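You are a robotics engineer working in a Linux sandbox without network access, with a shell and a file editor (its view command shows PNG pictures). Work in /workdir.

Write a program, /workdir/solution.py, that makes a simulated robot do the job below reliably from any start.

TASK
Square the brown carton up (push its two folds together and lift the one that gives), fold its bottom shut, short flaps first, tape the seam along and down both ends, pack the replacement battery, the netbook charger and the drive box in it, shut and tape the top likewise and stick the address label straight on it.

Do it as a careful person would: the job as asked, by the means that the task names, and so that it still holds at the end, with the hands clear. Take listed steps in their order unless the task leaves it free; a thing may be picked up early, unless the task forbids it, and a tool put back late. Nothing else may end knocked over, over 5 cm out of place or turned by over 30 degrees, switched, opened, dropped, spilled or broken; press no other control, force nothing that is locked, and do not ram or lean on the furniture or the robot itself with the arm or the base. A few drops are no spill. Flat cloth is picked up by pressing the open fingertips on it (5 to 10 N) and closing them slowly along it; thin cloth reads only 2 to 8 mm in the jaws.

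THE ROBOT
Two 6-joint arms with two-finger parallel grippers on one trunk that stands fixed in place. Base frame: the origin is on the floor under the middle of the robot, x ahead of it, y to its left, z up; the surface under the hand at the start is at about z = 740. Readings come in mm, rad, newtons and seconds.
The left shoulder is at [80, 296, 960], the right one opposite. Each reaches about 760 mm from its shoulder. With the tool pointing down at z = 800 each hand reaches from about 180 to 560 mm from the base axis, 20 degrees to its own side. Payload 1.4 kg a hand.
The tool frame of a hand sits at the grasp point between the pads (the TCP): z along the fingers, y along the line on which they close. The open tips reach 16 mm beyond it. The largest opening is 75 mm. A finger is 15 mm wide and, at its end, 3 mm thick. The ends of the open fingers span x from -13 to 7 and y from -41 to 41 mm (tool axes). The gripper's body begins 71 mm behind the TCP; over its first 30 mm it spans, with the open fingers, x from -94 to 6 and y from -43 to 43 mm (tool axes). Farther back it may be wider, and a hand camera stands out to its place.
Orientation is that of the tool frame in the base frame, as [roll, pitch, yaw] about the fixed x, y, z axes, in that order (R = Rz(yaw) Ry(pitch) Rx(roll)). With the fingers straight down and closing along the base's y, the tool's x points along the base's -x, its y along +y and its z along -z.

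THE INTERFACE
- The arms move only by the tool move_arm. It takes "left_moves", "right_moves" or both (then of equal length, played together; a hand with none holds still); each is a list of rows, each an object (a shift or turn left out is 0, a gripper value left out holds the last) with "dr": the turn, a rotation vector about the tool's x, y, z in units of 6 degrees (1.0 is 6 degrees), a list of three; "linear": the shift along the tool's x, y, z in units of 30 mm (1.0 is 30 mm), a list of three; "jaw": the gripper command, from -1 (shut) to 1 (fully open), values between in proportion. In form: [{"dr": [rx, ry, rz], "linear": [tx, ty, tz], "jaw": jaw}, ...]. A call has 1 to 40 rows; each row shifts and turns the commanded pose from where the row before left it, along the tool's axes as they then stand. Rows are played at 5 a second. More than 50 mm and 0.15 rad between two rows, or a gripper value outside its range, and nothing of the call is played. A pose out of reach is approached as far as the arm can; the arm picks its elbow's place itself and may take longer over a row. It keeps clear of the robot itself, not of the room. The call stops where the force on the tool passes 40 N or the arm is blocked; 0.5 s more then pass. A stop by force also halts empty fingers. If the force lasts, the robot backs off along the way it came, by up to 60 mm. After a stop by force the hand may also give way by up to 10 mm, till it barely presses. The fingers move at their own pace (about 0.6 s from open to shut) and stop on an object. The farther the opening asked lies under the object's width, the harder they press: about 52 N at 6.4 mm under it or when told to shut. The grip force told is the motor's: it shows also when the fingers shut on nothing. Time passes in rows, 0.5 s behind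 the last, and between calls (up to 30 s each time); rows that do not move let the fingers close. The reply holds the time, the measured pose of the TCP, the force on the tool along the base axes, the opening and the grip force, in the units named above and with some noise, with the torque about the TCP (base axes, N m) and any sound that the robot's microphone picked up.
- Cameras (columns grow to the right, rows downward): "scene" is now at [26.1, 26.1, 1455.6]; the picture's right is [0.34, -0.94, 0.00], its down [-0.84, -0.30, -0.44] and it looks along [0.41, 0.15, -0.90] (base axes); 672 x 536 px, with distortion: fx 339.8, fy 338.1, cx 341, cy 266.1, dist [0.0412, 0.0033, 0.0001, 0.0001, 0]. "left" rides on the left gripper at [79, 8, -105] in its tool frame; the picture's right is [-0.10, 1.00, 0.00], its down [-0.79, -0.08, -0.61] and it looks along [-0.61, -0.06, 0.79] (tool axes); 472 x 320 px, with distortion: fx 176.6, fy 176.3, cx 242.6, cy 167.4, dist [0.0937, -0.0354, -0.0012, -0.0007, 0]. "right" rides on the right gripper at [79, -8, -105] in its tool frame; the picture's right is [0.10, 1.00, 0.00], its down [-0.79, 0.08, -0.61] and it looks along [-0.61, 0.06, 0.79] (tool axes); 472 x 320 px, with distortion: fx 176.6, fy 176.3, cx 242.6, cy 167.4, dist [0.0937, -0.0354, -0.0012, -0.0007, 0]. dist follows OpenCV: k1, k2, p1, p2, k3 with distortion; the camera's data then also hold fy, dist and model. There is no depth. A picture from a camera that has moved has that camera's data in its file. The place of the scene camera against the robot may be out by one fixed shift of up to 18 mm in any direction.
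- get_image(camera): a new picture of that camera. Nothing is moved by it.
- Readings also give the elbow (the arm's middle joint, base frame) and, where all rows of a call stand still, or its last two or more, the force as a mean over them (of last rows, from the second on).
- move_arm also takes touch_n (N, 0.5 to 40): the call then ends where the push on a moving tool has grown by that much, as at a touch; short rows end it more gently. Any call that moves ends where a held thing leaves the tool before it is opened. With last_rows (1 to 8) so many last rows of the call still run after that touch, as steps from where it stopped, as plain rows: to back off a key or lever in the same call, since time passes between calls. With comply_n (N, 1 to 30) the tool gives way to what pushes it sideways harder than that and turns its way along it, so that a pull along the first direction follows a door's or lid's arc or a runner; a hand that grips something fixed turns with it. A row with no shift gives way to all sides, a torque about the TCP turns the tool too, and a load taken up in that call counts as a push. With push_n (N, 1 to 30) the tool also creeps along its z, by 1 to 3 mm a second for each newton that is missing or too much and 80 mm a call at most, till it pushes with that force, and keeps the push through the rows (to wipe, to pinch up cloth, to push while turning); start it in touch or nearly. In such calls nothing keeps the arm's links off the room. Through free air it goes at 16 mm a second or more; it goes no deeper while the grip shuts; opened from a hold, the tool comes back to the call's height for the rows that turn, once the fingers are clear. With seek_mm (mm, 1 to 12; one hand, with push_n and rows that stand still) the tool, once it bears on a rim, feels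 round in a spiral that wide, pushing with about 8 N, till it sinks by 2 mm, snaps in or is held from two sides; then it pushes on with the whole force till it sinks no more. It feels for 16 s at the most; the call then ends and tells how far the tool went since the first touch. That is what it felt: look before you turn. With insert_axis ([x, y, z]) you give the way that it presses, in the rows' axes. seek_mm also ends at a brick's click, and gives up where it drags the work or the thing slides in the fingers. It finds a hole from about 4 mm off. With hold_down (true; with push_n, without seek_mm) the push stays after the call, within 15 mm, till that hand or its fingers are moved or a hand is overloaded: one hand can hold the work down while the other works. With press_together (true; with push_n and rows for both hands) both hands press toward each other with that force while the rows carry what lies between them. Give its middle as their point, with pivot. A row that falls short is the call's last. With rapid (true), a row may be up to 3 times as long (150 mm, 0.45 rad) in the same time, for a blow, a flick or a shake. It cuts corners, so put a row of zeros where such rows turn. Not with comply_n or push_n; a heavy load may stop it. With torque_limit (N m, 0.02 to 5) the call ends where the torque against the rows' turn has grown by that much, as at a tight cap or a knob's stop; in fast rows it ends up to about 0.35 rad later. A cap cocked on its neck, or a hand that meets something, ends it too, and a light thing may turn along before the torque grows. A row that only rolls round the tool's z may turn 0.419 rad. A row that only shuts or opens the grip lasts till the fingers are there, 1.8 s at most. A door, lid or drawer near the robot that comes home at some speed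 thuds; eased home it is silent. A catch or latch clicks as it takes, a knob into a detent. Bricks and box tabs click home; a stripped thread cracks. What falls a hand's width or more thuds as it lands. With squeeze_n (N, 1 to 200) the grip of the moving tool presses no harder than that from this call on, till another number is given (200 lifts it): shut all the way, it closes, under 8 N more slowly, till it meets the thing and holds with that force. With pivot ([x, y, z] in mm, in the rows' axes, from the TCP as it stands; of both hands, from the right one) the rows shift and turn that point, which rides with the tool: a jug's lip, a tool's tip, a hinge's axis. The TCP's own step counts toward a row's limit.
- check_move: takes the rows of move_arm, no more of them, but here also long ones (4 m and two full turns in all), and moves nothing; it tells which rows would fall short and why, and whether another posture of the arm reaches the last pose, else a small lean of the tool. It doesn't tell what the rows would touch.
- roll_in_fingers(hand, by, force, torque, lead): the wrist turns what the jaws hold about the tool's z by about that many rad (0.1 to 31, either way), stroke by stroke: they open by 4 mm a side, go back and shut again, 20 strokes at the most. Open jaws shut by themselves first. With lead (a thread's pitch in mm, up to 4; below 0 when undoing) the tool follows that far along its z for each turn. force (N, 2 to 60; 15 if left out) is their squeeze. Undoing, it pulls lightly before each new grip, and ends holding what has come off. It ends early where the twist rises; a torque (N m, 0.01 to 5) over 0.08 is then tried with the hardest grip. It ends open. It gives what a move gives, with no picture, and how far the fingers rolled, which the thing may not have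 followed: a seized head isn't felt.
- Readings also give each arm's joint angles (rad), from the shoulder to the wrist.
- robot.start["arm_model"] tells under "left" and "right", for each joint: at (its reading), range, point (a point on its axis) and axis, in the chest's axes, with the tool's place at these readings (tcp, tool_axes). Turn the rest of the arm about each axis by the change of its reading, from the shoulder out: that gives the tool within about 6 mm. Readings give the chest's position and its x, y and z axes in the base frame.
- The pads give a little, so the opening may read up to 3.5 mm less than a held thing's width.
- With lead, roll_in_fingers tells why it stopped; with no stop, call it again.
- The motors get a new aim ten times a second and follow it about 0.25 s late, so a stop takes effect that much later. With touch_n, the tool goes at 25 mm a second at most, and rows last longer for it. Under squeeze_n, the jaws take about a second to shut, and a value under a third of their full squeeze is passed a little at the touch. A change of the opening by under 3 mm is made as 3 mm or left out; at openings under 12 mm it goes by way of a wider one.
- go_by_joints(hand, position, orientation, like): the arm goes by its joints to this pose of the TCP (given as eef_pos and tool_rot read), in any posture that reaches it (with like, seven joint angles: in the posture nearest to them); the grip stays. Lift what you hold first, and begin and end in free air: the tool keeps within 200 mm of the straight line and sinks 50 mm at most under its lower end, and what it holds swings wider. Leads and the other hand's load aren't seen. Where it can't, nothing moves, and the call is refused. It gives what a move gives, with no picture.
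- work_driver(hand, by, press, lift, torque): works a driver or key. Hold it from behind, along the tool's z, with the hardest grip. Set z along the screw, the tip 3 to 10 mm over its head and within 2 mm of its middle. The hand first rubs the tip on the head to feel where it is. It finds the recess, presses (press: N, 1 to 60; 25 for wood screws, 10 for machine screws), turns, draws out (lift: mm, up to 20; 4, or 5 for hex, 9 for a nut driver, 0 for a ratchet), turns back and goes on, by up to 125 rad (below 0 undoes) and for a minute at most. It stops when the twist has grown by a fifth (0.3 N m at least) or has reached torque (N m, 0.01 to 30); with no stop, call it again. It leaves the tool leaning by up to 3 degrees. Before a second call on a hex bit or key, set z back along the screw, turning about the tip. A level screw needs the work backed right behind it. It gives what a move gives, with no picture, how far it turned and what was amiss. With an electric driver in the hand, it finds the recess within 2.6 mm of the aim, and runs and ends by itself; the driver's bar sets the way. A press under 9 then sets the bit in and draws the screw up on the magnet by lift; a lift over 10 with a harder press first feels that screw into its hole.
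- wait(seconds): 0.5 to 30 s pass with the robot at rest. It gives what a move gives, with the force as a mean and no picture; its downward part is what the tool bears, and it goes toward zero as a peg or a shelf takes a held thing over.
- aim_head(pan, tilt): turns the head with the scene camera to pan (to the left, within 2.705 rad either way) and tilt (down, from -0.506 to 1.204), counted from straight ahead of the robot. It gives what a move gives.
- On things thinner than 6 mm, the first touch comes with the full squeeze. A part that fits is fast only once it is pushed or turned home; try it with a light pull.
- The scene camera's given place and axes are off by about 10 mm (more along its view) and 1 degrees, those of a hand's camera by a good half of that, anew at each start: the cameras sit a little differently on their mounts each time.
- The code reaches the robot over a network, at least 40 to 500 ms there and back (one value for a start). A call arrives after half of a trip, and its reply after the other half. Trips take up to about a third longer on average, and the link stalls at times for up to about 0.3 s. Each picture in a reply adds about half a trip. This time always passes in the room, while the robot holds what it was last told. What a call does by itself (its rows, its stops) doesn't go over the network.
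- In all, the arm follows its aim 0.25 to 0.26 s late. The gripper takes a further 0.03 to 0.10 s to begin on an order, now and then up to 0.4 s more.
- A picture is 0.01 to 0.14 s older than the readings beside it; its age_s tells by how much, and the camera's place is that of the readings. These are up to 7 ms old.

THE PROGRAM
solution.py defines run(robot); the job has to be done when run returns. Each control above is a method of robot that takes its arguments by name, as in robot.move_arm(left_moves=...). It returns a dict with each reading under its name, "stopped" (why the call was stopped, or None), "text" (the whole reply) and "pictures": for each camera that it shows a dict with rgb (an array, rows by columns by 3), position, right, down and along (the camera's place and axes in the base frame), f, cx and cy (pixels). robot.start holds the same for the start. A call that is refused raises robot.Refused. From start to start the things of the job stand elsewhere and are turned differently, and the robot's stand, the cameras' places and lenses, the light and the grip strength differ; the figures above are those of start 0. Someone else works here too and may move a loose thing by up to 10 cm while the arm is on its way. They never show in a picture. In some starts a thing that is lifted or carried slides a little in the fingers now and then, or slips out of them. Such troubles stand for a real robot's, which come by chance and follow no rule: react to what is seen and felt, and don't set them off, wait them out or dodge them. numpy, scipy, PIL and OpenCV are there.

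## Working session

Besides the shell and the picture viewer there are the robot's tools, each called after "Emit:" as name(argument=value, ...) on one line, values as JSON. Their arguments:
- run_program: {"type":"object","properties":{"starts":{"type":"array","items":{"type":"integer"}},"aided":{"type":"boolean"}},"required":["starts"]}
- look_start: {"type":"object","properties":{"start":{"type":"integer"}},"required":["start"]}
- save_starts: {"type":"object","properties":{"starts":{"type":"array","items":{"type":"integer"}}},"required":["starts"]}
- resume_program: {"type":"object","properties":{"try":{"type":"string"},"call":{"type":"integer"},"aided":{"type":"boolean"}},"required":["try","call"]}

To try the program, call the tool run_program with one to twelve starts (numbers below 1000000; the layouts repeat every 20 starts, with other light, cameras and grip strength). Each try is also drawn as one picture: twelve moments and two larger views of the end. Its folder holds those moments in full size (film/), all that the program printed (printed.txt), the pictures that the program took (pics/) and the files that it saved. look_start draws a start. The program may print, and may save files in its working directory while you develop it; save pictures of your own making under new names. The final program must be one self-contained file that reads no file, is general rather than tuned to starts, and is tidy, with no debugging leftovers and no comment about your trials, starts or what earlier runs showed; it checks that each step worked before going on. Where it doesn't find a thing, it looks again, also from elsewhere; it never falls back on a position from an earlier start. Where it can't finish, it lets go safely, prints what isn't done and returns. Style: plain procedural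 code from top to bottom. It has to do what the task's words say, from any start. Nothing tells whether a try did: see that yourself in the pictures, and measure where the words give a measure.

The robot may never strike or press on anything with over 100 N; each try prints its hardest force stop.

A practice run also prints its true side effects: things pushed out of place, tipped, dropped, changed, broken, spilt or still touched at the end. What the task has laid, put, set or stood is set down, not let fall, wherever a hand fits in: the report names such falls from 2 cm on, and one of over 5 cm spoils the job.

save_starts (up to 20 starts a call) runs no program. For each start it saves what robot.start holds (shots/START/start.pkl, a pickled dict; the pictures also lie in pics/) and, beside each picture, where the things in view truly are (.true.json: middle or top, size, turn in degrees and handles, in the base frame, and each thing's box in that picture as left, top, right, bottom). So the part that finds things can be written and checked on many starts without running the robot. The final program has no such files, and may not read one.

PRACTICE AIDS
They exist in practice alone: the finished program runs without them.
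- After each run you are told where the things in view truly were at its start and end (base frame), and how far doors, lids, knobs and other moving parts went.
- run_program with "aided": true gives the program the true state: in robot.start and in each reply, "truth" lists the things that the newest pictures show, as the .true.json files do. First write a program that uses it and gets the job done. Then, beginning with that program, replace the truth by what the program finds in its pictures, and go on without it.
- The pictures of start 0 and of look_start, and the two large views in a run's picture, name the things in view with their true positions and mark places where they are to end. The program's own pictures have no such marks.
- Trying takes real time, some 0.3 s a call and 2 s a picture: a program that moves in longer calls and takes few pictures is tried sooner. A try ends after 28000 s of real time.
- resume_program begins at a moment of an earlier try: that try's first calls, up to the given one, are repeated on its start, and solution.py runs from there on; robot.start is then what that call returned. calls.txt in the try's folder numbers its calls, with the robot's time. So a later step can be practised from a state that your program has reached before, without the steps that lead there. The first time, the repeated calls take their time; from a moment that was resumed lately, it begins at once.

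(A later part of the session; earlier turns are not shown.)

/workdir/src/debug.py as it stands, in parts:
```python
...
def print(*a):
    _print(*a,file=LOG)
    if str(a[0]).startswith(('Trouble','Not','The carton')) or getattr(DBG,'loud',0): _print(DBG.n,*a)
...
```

```bash
cd /workdir && cat src/handle.py
```

```text
# ---------------------------------------------------------------- finding, sliding and carrying things

def refit(view, thing, widest):
    """Fit a thing to a view, looking for it farther and farther off. Tells the share of its edges that fit."""
    expected, found = thing.state.copy(), []
    spread = vec(12, 12, 8, 0.01, 4, 4, 8, 8, 3)[:len(expected)]
    for reach, turns in ((0, ()), (35, np.arange(-20, 21, 4)), (125, np.arange(-48, 49, 6)), (300, np.arange(-90, 90, 7.5))):
        if reach <= widest and (not found or max(fit for fit, _ in found) < 0.64):
            thing.state = expected.copy()
            if reach:
                search(view, thing, expected[0] + vec(-reach, reach), expected[1] + vec(-reach, reach), expected[2] + turns)
            fit = adjust([view], [thing], [(thing.state, thing.state.copy(), spread)], (8, 5, 3))[0]
            found.append((fit - min(apart(thing.state, expected), 120) / 1500, thing.state))
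    fit, thing.state = max(found, key=lambda one: one[0])
    if fit<0.6 or len(found)>1 or not callable(thing.model) and fit<0.7: print('   fit',thing.name,view.camera,*['%.2f'%f for f,_ in found],thing.state)
    if fit < 0.42:
        thing.state = expected
    return fit


def locate(name, camera="scene"):
    """Find a thing anew, also where it has been moved. Tells how far it lay from where it was thought to be."""
    thing = things[name]
    expected = thing.state.copy()
    if camera == "scene" or refit(look(camera), thing, 125) < 0.42:
        park(*[arm for arm in bot.arms.values() if not len(arm.holds)])
        if refit(look("scene"), thing, 300) < 0.42:
            raise Trouble("the %s is not to be seen" % name)
        if camera != "scene":
            return np.inf
    return apart(thing.state, expected)


def still_there(name):
    """Whether a thing is where it was, as far as it shows past the arms. If not, it is found anew; a false alarm is kept in mind."""
    thing = things[name]
    expected = thing.state.copy()
    refit(look("scene"), thing, 125)
    seen, thing.state = thing.state, expected
    if min(apart(seen, expected), apart(seen, thing.mirage)) < 12:
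        return True
    if locate(name) < 12:
        thing.mirage = seen
    return False


def has_changed(before):
    """Whether the picture shows the carton as it is now thought to be, rather than as it was before. It is found anew."""
    park(*bot.arms.values())
    view, after = look("scene"), things["carton"]
    fit = refit(view, after, 125)
    things["carton"] = before
    if fit < 0.55 and refit(view, before, 125) > max(fit + 0.1, 0.5):
        return False
    things["carton"] = after
    if fit < 0.42:
        locate("carton")
    return True


def look_round():
    """See whether things are still where they were, and find those that have been moved or have fallen."""
    park(*bot.arms.values())
    view = look("scene")
    for thing in things.values():
        expected = thing.state.copy()
        if thing.name == "carton":
            if refit(view, thing, 125) < 0.42:
                locate("carton")
        elif refit(view, thing, 0) > 0.5 or refit(view, thing, 125) < 0.6 or apart(thing.state, expected) < 12:
            thing.state = expected
        else: print('moved',thing.name,expected,thing.state)


def apart(a, b):
    """The distance between two states, with a degree counted as 1.5 mm."""
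    return size((a[..., :3] - b[..., :3]) * vec(1, 1, 1.5))


def tip_pose(point, R, at=TIP):
    return point - apply(R, at), R


def backed(pose, by):
    """A pose drawn back along the fingers."""
    return pose[0] - pose[1][..., 2] * by, pose[1]


def within(frame, pose):
    return frame[0] + apply(frame[1], pose[0]), frame[1] @ pose[1]


def raised(pose, by):
    return pose[0] + Z * by, pose[1]


def reach(arm, pose):
    travel(arm, pose)
    settle(arm)


def press(arm, path, push, **options):
    """Follow a path in touch with something."""
    return follow((arm, path, push), learn=False, **options)


def leave(*moves):
    """Stop pushing and leave from where the hands have got to. Each move is an arm and its shift."""
    poses = [pose_of(arm) for arm, _ in moves]
    follow(*[(arm, [(p, R)] * 2 + line((p, R), (p + by, R), 12), np.zeros(3)) for (arm, by), (p, R) in zip(moves, poses)], learn=False)


def let_off(arm, by):
    leave((arm, by))


def tools(tilts, turns=30, rolls=30):
    """Tool orientations at these angles from straight down, leaning to all sides and rolled all ways."""
    return np.array([turn(Z, az) @ turn(-Y, tilt) @ turn(Z, roll) @ tool_axes(-Z, X) for tilt in tilts
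                     for az in (range(0, 360, turns) if tilt else (0,)) for roll in range(0, 360, rolls)])


def tilt_of(R):
    return np.degrees(np.arccos(np.clip(-R[..., 2, 2], -1, 1)))


def states_between(a, b, step=8.0):
    return a[:3] + (b[:3] - a[:3]) * np.r_[0, eased(int(apart(a, b) / step) + 2)][:, None]


def way_round(a, b, step=8.0):
    """States along which the standing carton is slid from one to another, on a curve that clears what stays in its place."""
    footprint = balls_of([part(Z * 50, (113, 73, 25), CARD)], 20)
    straight, bulges = states_between(a, b, step), grid_of(range(-90, 31, 30), range(-60, 61, 30), (0,))
    if room_for(straight, footprint)[0].min() > 22:
        return straight
    ways = straight + bulges[:, None] * np.sin(np.linspace(0, np.pi, len(straight)))[:, None]
    return max(ways, key=lambda way: min(room_for(way[1:-1], footprint)[0].min(), on_table(way).min() - 50, 22) - size(way - straight).max() / 20)


def rub(moves, force):
    """Press fingertips on a thing, take it along and leave it. Each move is an arm and its poses."""
    def nearer(arm, end):
        p, R = pose_of(arm)
        return arm.goal[0] + (end[0] - p) * vec(1, 1, 0), turn(Z, np.degrees(rotvec(end[1] @ R.T)[2])) @ arm.goal[1]

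    follow(*[(arm, line(arm.goal, raised(path[0], 8), 10)) for arm, path in moves])
    follow(*[(arm, line(arm.goal, path[0], 4) + path[:1] * 2, -Z * force) for arm, path in moves], learn=False)
    follow(*[(arm, path, (unit(path[-1][0] - path[0][0] + 1e-6) / 2 - Z) * force) for arm, path in moves], learn=False)
    for _ in range(2):
        follow(*[(arm, line(arm.goal, nearer(arm, path[-1]), 4), arm.push) for arm, path in moves], learn=False)
    follow(*[(arm, [pose_of(arm)] * 2, -Z * force * 0.8) for arm, _ in moves], learn=False)
    leave(*[(arm, Z * 50) for arm, _ in moves])


def on_spots(spots, R):
    """The poses of all these orientations with the lowest edge of the fingertips on each of some spots."""
    return tuple(np.concatenate(one) for one in zip(*[tip_pose(spot + Z * 7.5 * np.abs(R[:, 2, :1]), R) for spot in spots]))


def slide(name, goal, spots, jaw, force=5, R=tools((0, 15, 30, 42))):
    """Slide a thing to a goal state by pressing the fingertips on one of some spots of its top."""
    thing = things[name]
    flat = thing.model is MODELS[name]
    poses = on_spots(spots, R[np.abs(R[:, 2, 1]) * jaw < 1])
    for _ in range(3):
        ends = placed(np.array([thing.state[:3], goal[:3]])[:, None], poses)
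        ease = {side: np.min([ease_of(arm, raised(ends, z), (name, "table"), NOBODY, jaw) for z in (0, 50)], axis=(0, 1)).clip(None, 20) - tilt_of(poses[1]) / 8
                for side, arm in bot.arms.items()}
        arm = bot.arms[max(SIDES, key=lambda side: ease[side].max())]
        pose = picked(poses, ease[arm.side].argmax())
        if ease[arm.side].max() < -4:
            raise Trouble("the %s is out of reach" % name)
        park(other(arm))
        arm.jaw = jaw
        reach(arm, raised(placed(thing.state, pose), 50))
        if locate(name, arm.side) > 25 if flat else not still_there(name):
            continue
        way = states_between if flat or thing.model is lying else way_round
        rub([(arm, [placed(state, pose) for state in way(thing.state, goal)])], force)
        thing.state[:3] = goal[:3]; cshow('slid',DBG.aid)
        locate(name, arm.side if flat else "scene")
        if apart(thing.state, goal) < 14:
            break


def item_grips(name, tilts=range(-45, 46, 15), shifts=(0,)):
    """Poses of a hand that holds an item across its width, in the item's frame."""
    flip, tilt, shift = grid_of((1, -1), tilts, shifts).T
    R = turn(Y, tilt) @ tool_axes(-Z, X * flip[:, None])
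    height = 4 + 7.5 * np.abs(R[:, 2, 0]) + max(0, 2 * MODELS[name][0][2][2] - 22)
    return tip_pose(np.c_[shift, 0 * shift, height] + R[:, :, 2] * vec(8, 0, 0), R)


def open_for(name):
    return min(75, 2 * MODELS[name][0][2][1] + 20)


def held_balls(model, grip, spacing=28):
    balls = balls_of(model, spacing)
    return np.c_[(balls[:, :3] - grip[0]) @ grip[1], np.full(len(balls), 2.0)]


def grip_seen(arm, name, grip, cameras):
    """The hand's pose in the frame of what it holds, as some cameras show it: the thing may have slid between the pads."""
    views, (p, R) = [look(camera) for camera in cameras], pose_of(arm)

    def slid(by):
        return shifted(grip, np.r_[grip[1] @ by[:3], grip[1] @ np.radians(by[3:])])

    def model(by):
        at, axes = slid(by)[0], R @ slid(by)[1].T
        return [(p + axes @ (middle - at) - Z * TABLE, axes @ own, *rest) for middle, own, *rest in MODELS[name]]

    thing = SimpleNamespace(model=model, state=np.zeros(9))
    free = [(thing.state, 0, vec(1e-3, 1e-3, 1e-3, 6, 0.7, 5, 0.7, 4, 0.7))] + [(view.nudge, 0, 2 * NUDGE_SPREAD) for view in views]
    fits = adjust(views, [thing], free, (9, 6, 4, 3))
    print('   in hand',name,cameras,np.round(fits,2),thing.state[3:]); DBG.held=thing
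    return slid(thing.state[3:]) if max(fits) > 0.4 else grip


def take(arm, name, grip, jaw, widths, squeeze, load):
    """Grip a thing. Tells whether it is in the hand; it is not if it had been moved or the jaws missed it."""
    thing = things[name]
    arm.jaw = jaw
    reach(arm, backed(placed(thing.state, grip), 55))
    if locate(name, arm.side) > 20:
        return False
    pose = placed(thing.state, grip)
    go(arm, *backed(pose, 30), step=10)
    stopped = go(arm, *pose, step=7, learn=False); brief(arm,'at')
    if not stopped and lag(arm) < 7:
        settle(arm)
    set_jaw(arm, 0, squeeze_n=squeeze)
    print('take',name,arm.side,arm.width)
    if stopped or np.abs(arm.width - widths).min() > 5:
        set_jaw(arm, jaw)
        go(arm, *backed(pose, 55), step=10, learn=False)
        return False
    arm.holds, arm.load = held_balls(MODELS[name], grip), (load[0], (load[1] - grip[0]) @ grip[1])
    arm.held = SimpleNamespace(name=name, state=things.pop(name).state, grip=grip, jaw=jaw, width=arm.width)
    return True


def dropped(arm):
    """Note that what the hand held now lies somewhere under it, on the table or in the open carton. Tells its name."""
    held, carton = arm.held, things["carton"]
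    p, R = pose_of(arm)
    axes = R @ held.grip[1].T
    p = p - axes @ held.grip[0]
    origin, carton_axes = frame_of(carton.state)
    inside = carton.model is standing and carton.state[3] < 120 and (np.abs((p - origin) @ carton_axes)[:2] < HALF[:2]).all()
    if held.name not in ITEMS or not inside:
        new_thing(held.name, *p[:2], np.degrees(np.arctan2(axes[1, 0], axes[0, 0])))
    arm.held, arm.holds, arm.load = None, (), None
    return held.name


def set_down(arm, pose, jaw):
    """Lower what the hand holds from a little above a pose till it rests, and open the jaws."""
    go(arm, *raised(pose, 2), step=6, learn=False)
    arm.load = None
    press(arm, [raised(pose, 1), pose, pose], np.zeros(3))
    arm.held, arm.holds = None, ()
    set_jaw(arm, jaw)


def put_down(arm, goal):
    """Lay what the hand holds on the table."""
    held = arm.held
    travel(arm, raised(placed(goal, held.grip), 40))
    pose = placed(goal, grip_seen(arm, held.name, held.grip, (arm.side,)))
    go(arm, *raised(pose, 20), step=8)
    settle(arm)
    set_down(arm, pose, held.jaw)
    new_thing(held.name, *goal)
    go(arm, *backed(pose, 55), step=10)
    locate(held.name, arm.side); tshow(held.name)


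WEIGHTS = {"battery": 3.0, "charger": 1.8, "drive box": 1.3}


def take_item(arm, name, grip):
    half = MODELS[name][0][2]
    return take(arm, name, grip, open_for(name), 2 * half[1:] - 1, 14 if name == "drive box" else 35, (WEIGHTS[name], Z * half[2]))


def grip_ease(arm, name, states, grips, without=()):
    """The ease of each grip on an item in each state."""
    poses = placed(states[:, None], grips)
    return np.minimum(*[ease_of(arm, pose, ("table",), NOBODY, open_for(name), without + (name,)) for pose in (poses, backed(poses, 55))])


def fetch_nearer(name):
    """Slide an item that no grip reaches to where one does."""
    now, balls = things[name].state, balls_of(MODELS[name])
    states = now + grid_of(range(-135, 76, 15), range(-75, 76, 15), (0,))
    ease = np.min([np.max([grip_ease(arm, name, states, item_grips(name)).max(1) for arm in bot.arms.values()], axis=0),
                   on_table(placed_balls(states, balls)).min(1) + 20] + [
                   gaps(placed_balls(on_way, balls), skip=(name, "table")).min(1) + 5 for on_way in (states, (states + now) / 2)], axis=0)
    slide(name, states[np.argmax(np.minimum(ease, 20) - apart(states, now) / 20)], [Z * 2 * MODELS[name][0][2][2]], 0)


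def hindrance(name, states):
    """How much an item lies in the way of later steps, for each of its states."""
    return sum(np.clip(5 - item_gap(name, states, zone) / 7, 0, 5) for zone in bot.needed)


def awkwardness(name, states):
    """How hard it will be for the left hand to take an item for packing, beside the carton as it then stands."""
    new_thing("open carton", *bot.packing, 94, 0, 0, 0, 0, 0, model=standing)
    ease = [grip_ease(bot.arms["left"], name, states, grips, ITEMS + ("carton",)).max(1) for grips in (bot.packing_grips[name], item_grips(name))]
    del things["open carton"]
    return 5 * (ease[0] < 10) + 8 * (np.maximum(*ease) < 10)


def best_move(name, zone, handy, movable):
    """The best way to put an item down outside a zone: score, arm, grip and goal. The movable items may have to give way."""
    grips, now = item_grips(name), things[name].state
    states = grid_of(np.arange(bot.table[0] + 12, 600, 25), np.arange(bot.table[1] - 14, -400, -24), now[2] + np.arange(-90, 91, 15))
    states = states[(item_gap(name, states, zone) > 16) & (apart(states, now) > 20)]
    spread = placed_balls(states, balls_of(MODELS[name], 50))
    room = gaps(spread, skip=movable + (name, "table")).min(1)
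    cost = apart(states, now) / 100 + np.clip(50 - room, 0, 30) / 6 + sum(3 * (thing_gap(spread, things[item]).min(1) < 35) for item in movable)
    cost += 99 * ((room < 20) | (on_table(spread).min(1) < -12)) + (0 if handy else hindrance(name, states))
    states, cost = (a[np.argsort(cost)[:min(1200, (cost < 99).sum())]] for a in (states, cost))
    if handy:
        cost += sum(40 * (grip_ease(bot.arms["left"], name, states, some, movable).max(1) < 10) for some in (handy, grips))
    else:
        cost += awkwardness(name, states)
    options = [(-np.inf, None, None, None)]
    for arm in bot.arms.values():
        here = np.minimum(grip_ease(arm, name, now[None], grips)[0], 18)
        if here.max() > 2 and len(states):
            some = picked(grips, here > 2)
            ease = np.minimum(grip_ease(arm, name, states, some, movable), here[here > 2])
            score = ease * 0.7 - 100 * (ease < 2) - cost[:, None] - tilt_of(some[1]) / 12
            i, k = np.unravel_index(score.argmax(), score.shape)
            options.append((score[i, k], arm, picked(some, k), states[i]))
    return max(options, key=lambda option: option[0])


def move_item(name, zone, handy=None, movable=()):
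    """Put an item down outside a zone; if there is room, also off the places needed later and where it is handy for packing.

    With handy, some grips, it goes where the left hand can take it by one of these, or else at all."""
    for _ in range(6):
        score, arm, grip, goal = best_move(name, zone, handy, movable)
        if arm is None:
            print('fetch',name,things[name].state)
            fetch_nearer(name)
            continue
        print('move',name,round(score),arm.side,things[name].state.round(),goal.round(),tilt_of(grip[1]).round(),movable)
        if score < -70:
            raise Trouble("no room for the " + name)
        now = things[name].state[None]
        if not handy and item_gap(name, now, zone) > 10 and hindrance(name, goal[None]) > hindrance(name, now) - 2:
            return
        place = placed_balls(goal, balls_of([part(Z, MODELS[name][0][2] + vec(12, 20, 0), UNSEEN)], 14))
        in_way = [item for item in movable if item_gap(item, things[item].state[None], place) < 10]
        if in_way or movable and grip_ease(arm, name, goal[None], stacked([grip])) < 5:
            for item in in_way:
                move_item(item, np.vstack([zone, place]))
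            movable = ()
            continue
        park(other(arm))
        if take_item(arm, name, grip):
            go(arm, *raised(arm.goal, 45), step=10)
            put_down(arm, goal)
            return
    raise Trouble("the %s could not be moved" % name)


def items_after(name):
    return tuple(item for item in ITEMS[ITEMS.index(name) + 1:] if item in things)


def item_gap(name, states, zone):
    """How far an item lies from the low balls of a zone, for each of its states."""
    low = zone[zone[:, 2] - zone[:, 3] < TABLE + 45]
    cells = np.unique((low[:, :2] / 14).round(), axis=0) * 14
    origin, axes = frame_of(states)
    x, y = np.moveaxis(np.abs((cells - origin[:, None, :2]) @ axes[:, :2, :2]) - MODELS[name][0][2][:2], -1, 0)
    return corner_gap(x, y).min(1)


def clear(zone):
    """Move the items out of a zone."""
    for name in ITEMS:
        if name in things and item_gap(name, things[name].state[None], zone)[0] < 10:
            move_item(name, zone)
```

```bash
cd /workdir && ls runs | tail -30 | tr '\n' ' '; cat runs/09[0-5]_*/leads.txt | wc -l; grep -h STOP runs/095_start5[2-4]/leads.txt | head -30; echo; cat runs/09[0-5]_*/leads.txt | grep -v STOP | sort -k6 -n -r | head -12; grep -h "STOP" runs/095_start52/log.txt | head -5
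```

```text
088_start39 089_start22 090_start40 090_start41 090_start42 090_start43 090_start44 090_start45 090_start46 090_start47 090_start48 090_start49 090_start50 090_start51 091_start48 092_start48 093_start41 094_start49 095_start52 095_start54 095_start55 095_start56 095_start57 095_start58 095_start59 095_start62 095_start63 095_start68 095_start70 095_start73 720
234 l dr 2.1 dp 8 [-5. -4.  3.] [ 0.4 -0.9 -0.7  1.  -1.6  1. ] F [ 1. -2. -0.] STOP
510 r dr 22.2 dp 95 [-35. -14. -88.] [ 0.5  2.6  3.1 13.5 -1.3  4.1] F [0. 0. 0.] STOP
512 r dr 24.6 dp 108 [-39. -18. -99.] [ 0.7  2.5  3.6 14.5 -1.3  5.8] F [ 0. -0.  1.] STOP
514 r dr 25.5 dp 114 [ -37.  -23. -105.] [ 0.5  2.6  3.5 15.3 -2.2  7.2] F [1. 0. 0.] STOP
523 r dr 23.5 dp 108 [ -33.  -22. -101.] [ 0.8  2.6  3.  14.2 -2.5  8.1] F [ 0.  1. -1.] STOP
614 r dr 26.1 dp 108 [-39. -21. -99.] [ 0.9  2.3  3.1 15.7 -1.5  7.6] F [1. 0. 1.] STOP
623 r dr 26.1 dp 114 [ -37.  -25. -105.] [ 0.7  2.4  3.3 15.6 -2.7  8.6] F [ 0. -1. -0.] STOP
722 l dr 2.9 dp 14 [ 7.  6. 10.] [-0.5 -1.5 -1.2  1.4  1.7 -1.3] F [ 0. -1. -1.] STOP
856 l dr 1.0 dp 6 [4. 0. 4.] [ 0.1 -0.4 -0.2 -0.4  0.1  0.5] F [ 0. -1. -0.] STOP
1066 r dr 23.7 dp 106 [-41. -22. -95.] [ 0.5  2.7  3.  14.6 -1.9  5.3] F [1. 0. 1.] STOP
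1068 r dr 25.0 dp 113 [ -42.  -27. -101.] [ 0.7  2.5  3.1 15.6 -2.2  7.1] F [ 1. -0.  1.] STOP
1077 r dr 22.7 dp 106 [-36. -26. -96.] [ 0.7  2.5  2.9 13.8 -3.   7.9] F [-0. -0.  0.] STOP
184 l dr 3.8 dp 12 [-11.  -1.  -6.] [ 0.5 -0.3 -0.2  1.5 -3.6  1.4] F [ 0. -2. -1.] STOP
434 r dr 20.0 dp 89 [-29. -10. -83.] [ 0.5  2.5  2.5 12.3 -0.6  3.9] F [0. 1. 0.] STOP
440 r dr 23.2 dp 105 [-35. -14. -98.] [ 0.5  3.1  3.  13.8 -1.4  5.2] F [-1.  1.  1.] STOP
442 r dr 24.2 dp 111 [ -37.  -17. -103.] [ 0.7  2.9  3.  14.6 -1.6  6.2] F [ 0. -0.  0.] STOP
444 r dr 23.9 dp 114 [ -34.  -22. -106.] [ 0.4  2.8  3.4 14.5 -2.4  7.2] F [0. 0. 0.] STOP
452 r dr 21.7 dp 105 [-31. -20. -98.] [ 0.7  2.4  2.9 13.5 -2.8  8.3] F [ 0. -0. -0.] STOP
547 l dr 2.3 dp 11 [5. 6. 7.] [-0.6 -1.3 -0.7  1.1  1.3 -1.2] F [-1. -1. -2.] STOP
805 l dr 5.1 dp 38 [-14. -29.  20.] [ 2.8 -2.4  1.6  0.9 -4.8  0.8] F [ 0.  1. -0.] STOP
805 r dr 14.0 dp 72 [19. 39. 57.] [ 0.6 -2.2 -1.9 -8.1 -4.2 -2. ] F [-0. -1.  1.] STOP
893 r dr 19.7 dp 96 [-34. -14. -88.] [ 0.4  2.8  2.6 12.5 -0.7  3.2] F [-1.  0.  0.] STOP
898 r dr 20.6 dp 102 [-38. -16. -93.] [ 0.6  2.8  3.  12.5 -1.6  4.3] F [ 1.  1. -1.] STOP
900 r dr 21.0 dp 104 [-36. -21. -95.] [ 0.4  2.7  2.8 13.2 -2.   5.3] F [-1.  1.  1.] STOP
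902 r dr 20.4 dp 103 [-34. -23. -95.] [ 0.5  2.6  2.8 12.9 -2.6  6.5] F [-0. -0.  1.] STOP

200 l dr 31.9 dp 149 [  32. -104.  102.] [  4.4  -0.4  -6.5 -23.  -15.    6.5] F [-10.  29.   6.] 
202 l dr 31.8 dp 148 [  31. -103.  102.] [  4.4  -0.4  -6.4 -23.  -14.8   6.5] F [-12.  30.   5.] 
198 l dr 31.0 dp 144 [  28. -104.   96.] [  4.7  -0.1  -6.4 -22.2 -14.7   6.2] F [-11.  28.   5.] 
105 r dr 16.3 dp 142 [ -66.  -29. -122.] [ 1.1 11.1  0.2  4.6  1.   0.8] F [-6. -8. 24.] 
198 r dr 32.3 dp 137 [-54. 112.  57.] [  6.   -0.4   2.6  14.1 -26.9   6.9] F [  7. -25.  -3.] 
200 r dr 32.4 dp 132 [-48. 111.  54.] [  5.7   0.4   2.2  12.9 -27.3   7.1] F [  4. -25.  -0.] 
153 r dr 29.2 dp 132 [56. 92. 76.] [  3.6  -2.7  -4.8 -17.1 -18.3   6.1] F [ -3. -23.  -2.] 
916 l dr 12.0 dp 130 [ -22.   48. -119.] [ 0.5  9.   6.  -3.6  3.5  1. ] F [-1.  7. 26.] 
157 l dr 26.9 dp 129 [ 25. -92.  86.] [  3.8  -3.4  -4.8 -15.1 -16.7   5.8] F [ 1. 23. -5.] 
202 r dr 31.5 dp 128 [-47. 109.  49.] [  5.8   0.8   2.4  12.1 -26.4   7. ] F [  4. -24.   3.] 
155 r dr 27.9 dp 127 [45. 90. 77.] [  3.7  -3.3  -4.6 -14.2 -19.2   6.5] F [ -4. -22.  -5.] 
157 r dr 27.6 dp 124 [43. 89. 75.] [  3.6  -2.8  -4.6 -14.4 -19.1   6.2] F [ -5. -23.  -2.] 
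  [234] STOP stopped in row 6 (left hand): the held thing left the tool; the commanded pose is now the measured one
  [510] STOP stopped in row 13 (right hand): the arm was blocked; the commanded pose is now the measured one
  [512] STOP stopped in row 19 (right hand): the arm was blocked; the commanded pose is now the measured one
  [514] STOP stopped in row 21 (right hand): the arm was blocked; the commanded pose is now the measured one
  [523] STOP stopped in row 17 (right hand): the arm was blocked; the commanded pose is now the measured one
```

```bash
cd /workdir && cat > t79.py <<'E'
import glob,re,numpy as np
rows=[]
for f in glob.glob('runs/0[89]*/leads.txt'):
    for l in open(f):
        if 'STOP' in l or ' F ' not in l: continue
        m=re.match(r'(\d+) (\w) dr (\S+) dp (\S+) \[(.*?)\] \[(.*?)\] F \[(.*?)\]',l)
        if not m: continue
        rows.append((float(m[4]),np.linalg.norm(np.array(m[7].split(),float)),float(m[3]),f[5:16],l.strip()))
for lo,hi in ((0,2),(2,4),(4,6),(6,8),(8,10),(10,12),(12,15),(15,20),(20,40)):
    r=sorted([x for x in rows if lo<=x[1]<hi],reverse=True)
    print(lo,hi,len(r))
    for x in r[:3]: print('    ',x[3],x[4])
E
python t79.py; grep -h -B1 -A1 "^  \[510\]\|^  \[512\]" runs/095_start52/log.txt
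```

```text
0 2 0
2 4 2
     081_start21 128 l dr 2.1 dp 64 [ 3.  8. 63.] [ -3.3 -16.6  -5.8  22.4  -2.   -4. ] F [ 0. -1. -2.]
     081_start21 198 l dr 2.7 dp 62 [ 5.  6. 62.] [ -3.1 -15.9  -5.6  20.6  -2.1  -3.6] F [ 1. -1. -3.]
4 6 34
     090_start51 556 r dr 19.1 dp 87 [-26. -17. -81.] [ 0.1  1.7  2.9 11.3 -1.8  5.9] F [2. 1. 5.]
     089_start22 425 r dr 17.3 dp 87 [-23. -14. -83.] [ 0.3  1.9  2.9 10.8 -1.8  5.4] F [1. 2. 5.]
     090_start51 1120 r dr 18.1 dp 86 [-28. -19. -79.] [-0.1  2.2  2.6 11.1 -1.6  4.2] F [2. 0. 5.]
6 8 140
     095_start70 604 r dr 21.5 dp 104 [ -24.  -21. -100.] [ 0.4  2.5  3.2 12.9 -2.   7.6] F [2. 1. 7.]
     095_start59 505 r dr 20.5 dp 100 [-31. -10. -94.] [ 0.6  3.   3.2 12.9  0.2  2.2] F [3. 0. 6.]
     095_start55 959 r dr 20.6 dp 97 [-35. -14. -89.] [ 0.5  3.   2.6 12.6 -0.7  3.8] F [ 2. -1.  7.]
8 10 103
     095_start62 449 r dr 22.3 dp 100 [-33. -17. -93.] [-0.2  2.4  3.5 13.8 -2.   4.7] F [2. 1. 9.]
     095_start70 694 r dr 21.6 dp 100 [-29. -13. -95.] [ 0.5  3.3  2.9 12.7 -0.4  3.9] F [ 2. -0.  8.]
     095_start70 487 r dr 22.3 dp 100 [-27. -11. -95.] [ 0.5  3.1  3.1 13.  -0.2  4.3] F [0. 0. 8.]
10 12 44
     095_start73 856 r dr 18.9 dp 95 [29. 53. 73.] [  1.5  -2.   -3.4 -11.2  -5.2  -2.3] F [-5. -8. -4.]
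     095_start73 854 r dr 17.5 dp 88 [27. 50. 68.] [  1.4  -1.9  -3.1 -10.3  -4.8  -2.1] F [-4. -9. -3.]
     095_start59 424 r dr 14.2 dp 86 [-31. -37. -71.] [-0.4  4.1  4.   5.4  2.5  1.1] F [ 0.  0. 11.]
12 15 80
     090_start44 788 r dr 20.0 dp 94 [-53. -46. -63.] [-1.   3.7  2.7 10.8  5.9  3.1] F [-1.  1. 13.]
     095_start52 1037 l dr 18.6 dp 92 [-54.  43. -61.] [-0.8  3.8  2.5 11.9 -3.1 -0.5] F [-0.  1. 12.]
     095_start59 425 r dr 14.9 dp 89 [-34. -37. -73.] [0.  4.3 4.  5.9 2.6 1.1] F [ 1.  0. 12.]
15 20 92
     090_start44 789 r dr 24.1 dp 113 [-67. -55. -73.] [-1.1  4.3  3.3 13.4  7.   3.5] F [-2.  2. 16.]
     090_start42 241 l dr 21.7 dp 107 [ 62.  66. -57.] [-4.3  5.1  0.8  2.8 17.4 -0.9] F [-14.   3.   7.]
     090_start51 914 l dr 11.8 dp 106 [-24.  43. -94.] [ 0.6  5.1  8.3 -1.8  2.4  1. ] F [ 1.  4. 19.]
20 40 198
     090_start46 200 l dr 31.9 dp 149 [  32. -104.  102.] [  4.4  -0.4  -6.5 -23.  -15.    6.5] F [-10.  29.   6.]
     090_start46 202 l dr 31.8 dp 148 [  31. -103.  102.] [  4.4  -0.4  -6.4 -23.  -14.8   6.5] F [-12.  30.   5.]
     090_start46 198 l dr 31.0 dp 144 [  28. -104.   96.] [  4.7  -0.1  -6.4 -22.2 -14.7   6.2] F [-11.  28.   5.]
   (-85, 12) [-2. -0.  1.] [  1.  -0. -12.]
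  [510] heard: rip
  [510] STOP stopped in row 13 (right hand): the arm was blocked; the commanded pose is now the measured one
   (-55, 12) [ 4.  4. -4.] [ 0. -0. -0.]
  [512] heard: rip, rip
  [512] STOP stopped in row 19 (right hand): the arm was blocked; the commanded pose is now the measured one
   (-20, 12) [-3.  4. -4.] [ 0. -0. -0.]
```

```bash
cd /workdir; grep -l "snap" runs/09*/log.txt; grep -h "rips" runs/090*/log.txt | tr '\n' ' '; echo;  grep -h "rips" runs/095*/log.txt | tr '\n' ' '; grep -c "blocked" runs/09[05]*/log.txt | tr '\n' ' '
```

```text
runs/090_start40/log.txt
runs/090_start43/log.txt
runs/090_start44/log.txt
runs/090_start45/log.txt
runs/090_start46/log.txt
runs/090_start47/log.txt
runs/090_start50/log.txt
runs/090_start51/log.txt
runs/095_start52/log.txt
runs/095_start54/log.txt
runs/095_start55/log.txt
runs/095_start56/log.txt
runs/095_start57/log.txt
runs/095_start59/log.txt
runs/095_start62/log.txt
runs/095_start63/log.txt
runs/095_start68/log.txt
runs/095_start70/log.txt
runs/095_start73/log.txt
rips [ 2. 10.  3.] rips [2. 9. 3.] rips [ 2. 11.  3.] rips [ 2. 10.  3.] rips [2. 9. 3.] rips [3. 8. 3.] rips [ 2. 10.  2.] rips [2. 8. 3.] rips [ 2. 11.  3.] rips [ 3. 10.  3.] rips [ 2. 10.  1.] rips [ 4. 19.  4.] rips [ 2. 11.  3.] 
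rips [ 2. 12.  1.] rips [ 4. 23.  2.] rips [ 2. 12.  2.] rips [2. 9. 3.] rips [ 2. 10.  3.] rips [2. 9. 3.] rips [2. 9. 3.] rips [ 2. 10.  2.] rips [ 2. 12.  3.] rips [ 2. 11.  3.] rips [ 2. 12.  3.] rips [ 2. 11.  3.] rips [ 2. 10.  3.] rips [ 2. 11.  3.] rips [2. 8. 3.] rips [2. 9. 2.] rips [ 2. 10.  2.] rips [ 2. 12.  2.] rips [2. 7. 3.] runs/090_start40/log.txt:1 runs/090_start41/log.txt:0 runs/090_start42/log.txt:0 runs/090_start43/log.txt:3 runs/090_start44/log.txt:1 runs/090_start45/log.txt:0 runs/090_start46/log.txt:1 runs/090_start47/log.txt:1 runs/090_start48/log.txt:0 runs/090_start49/log.txt:0 runs/090_start50/log.txt:2 runs/090_start51/log.txt:3 runs/095_start52/log.txt:9 runs/095_start54/log.txt:10 runs/095_start55/log.txt:10 runs/095_start56/log.txt:8 runs/095_start57/log.txt:6 runs/095_start58/log.txt:0 runs/095_start59/log.txt:7 runs/095_start62/log.txt:2 runs/095_start63/log.txt:8 runs/095_start68/log.txt:5 runs/095_start70/log.txt:28 runs/095_start73/log.txt:7 
```

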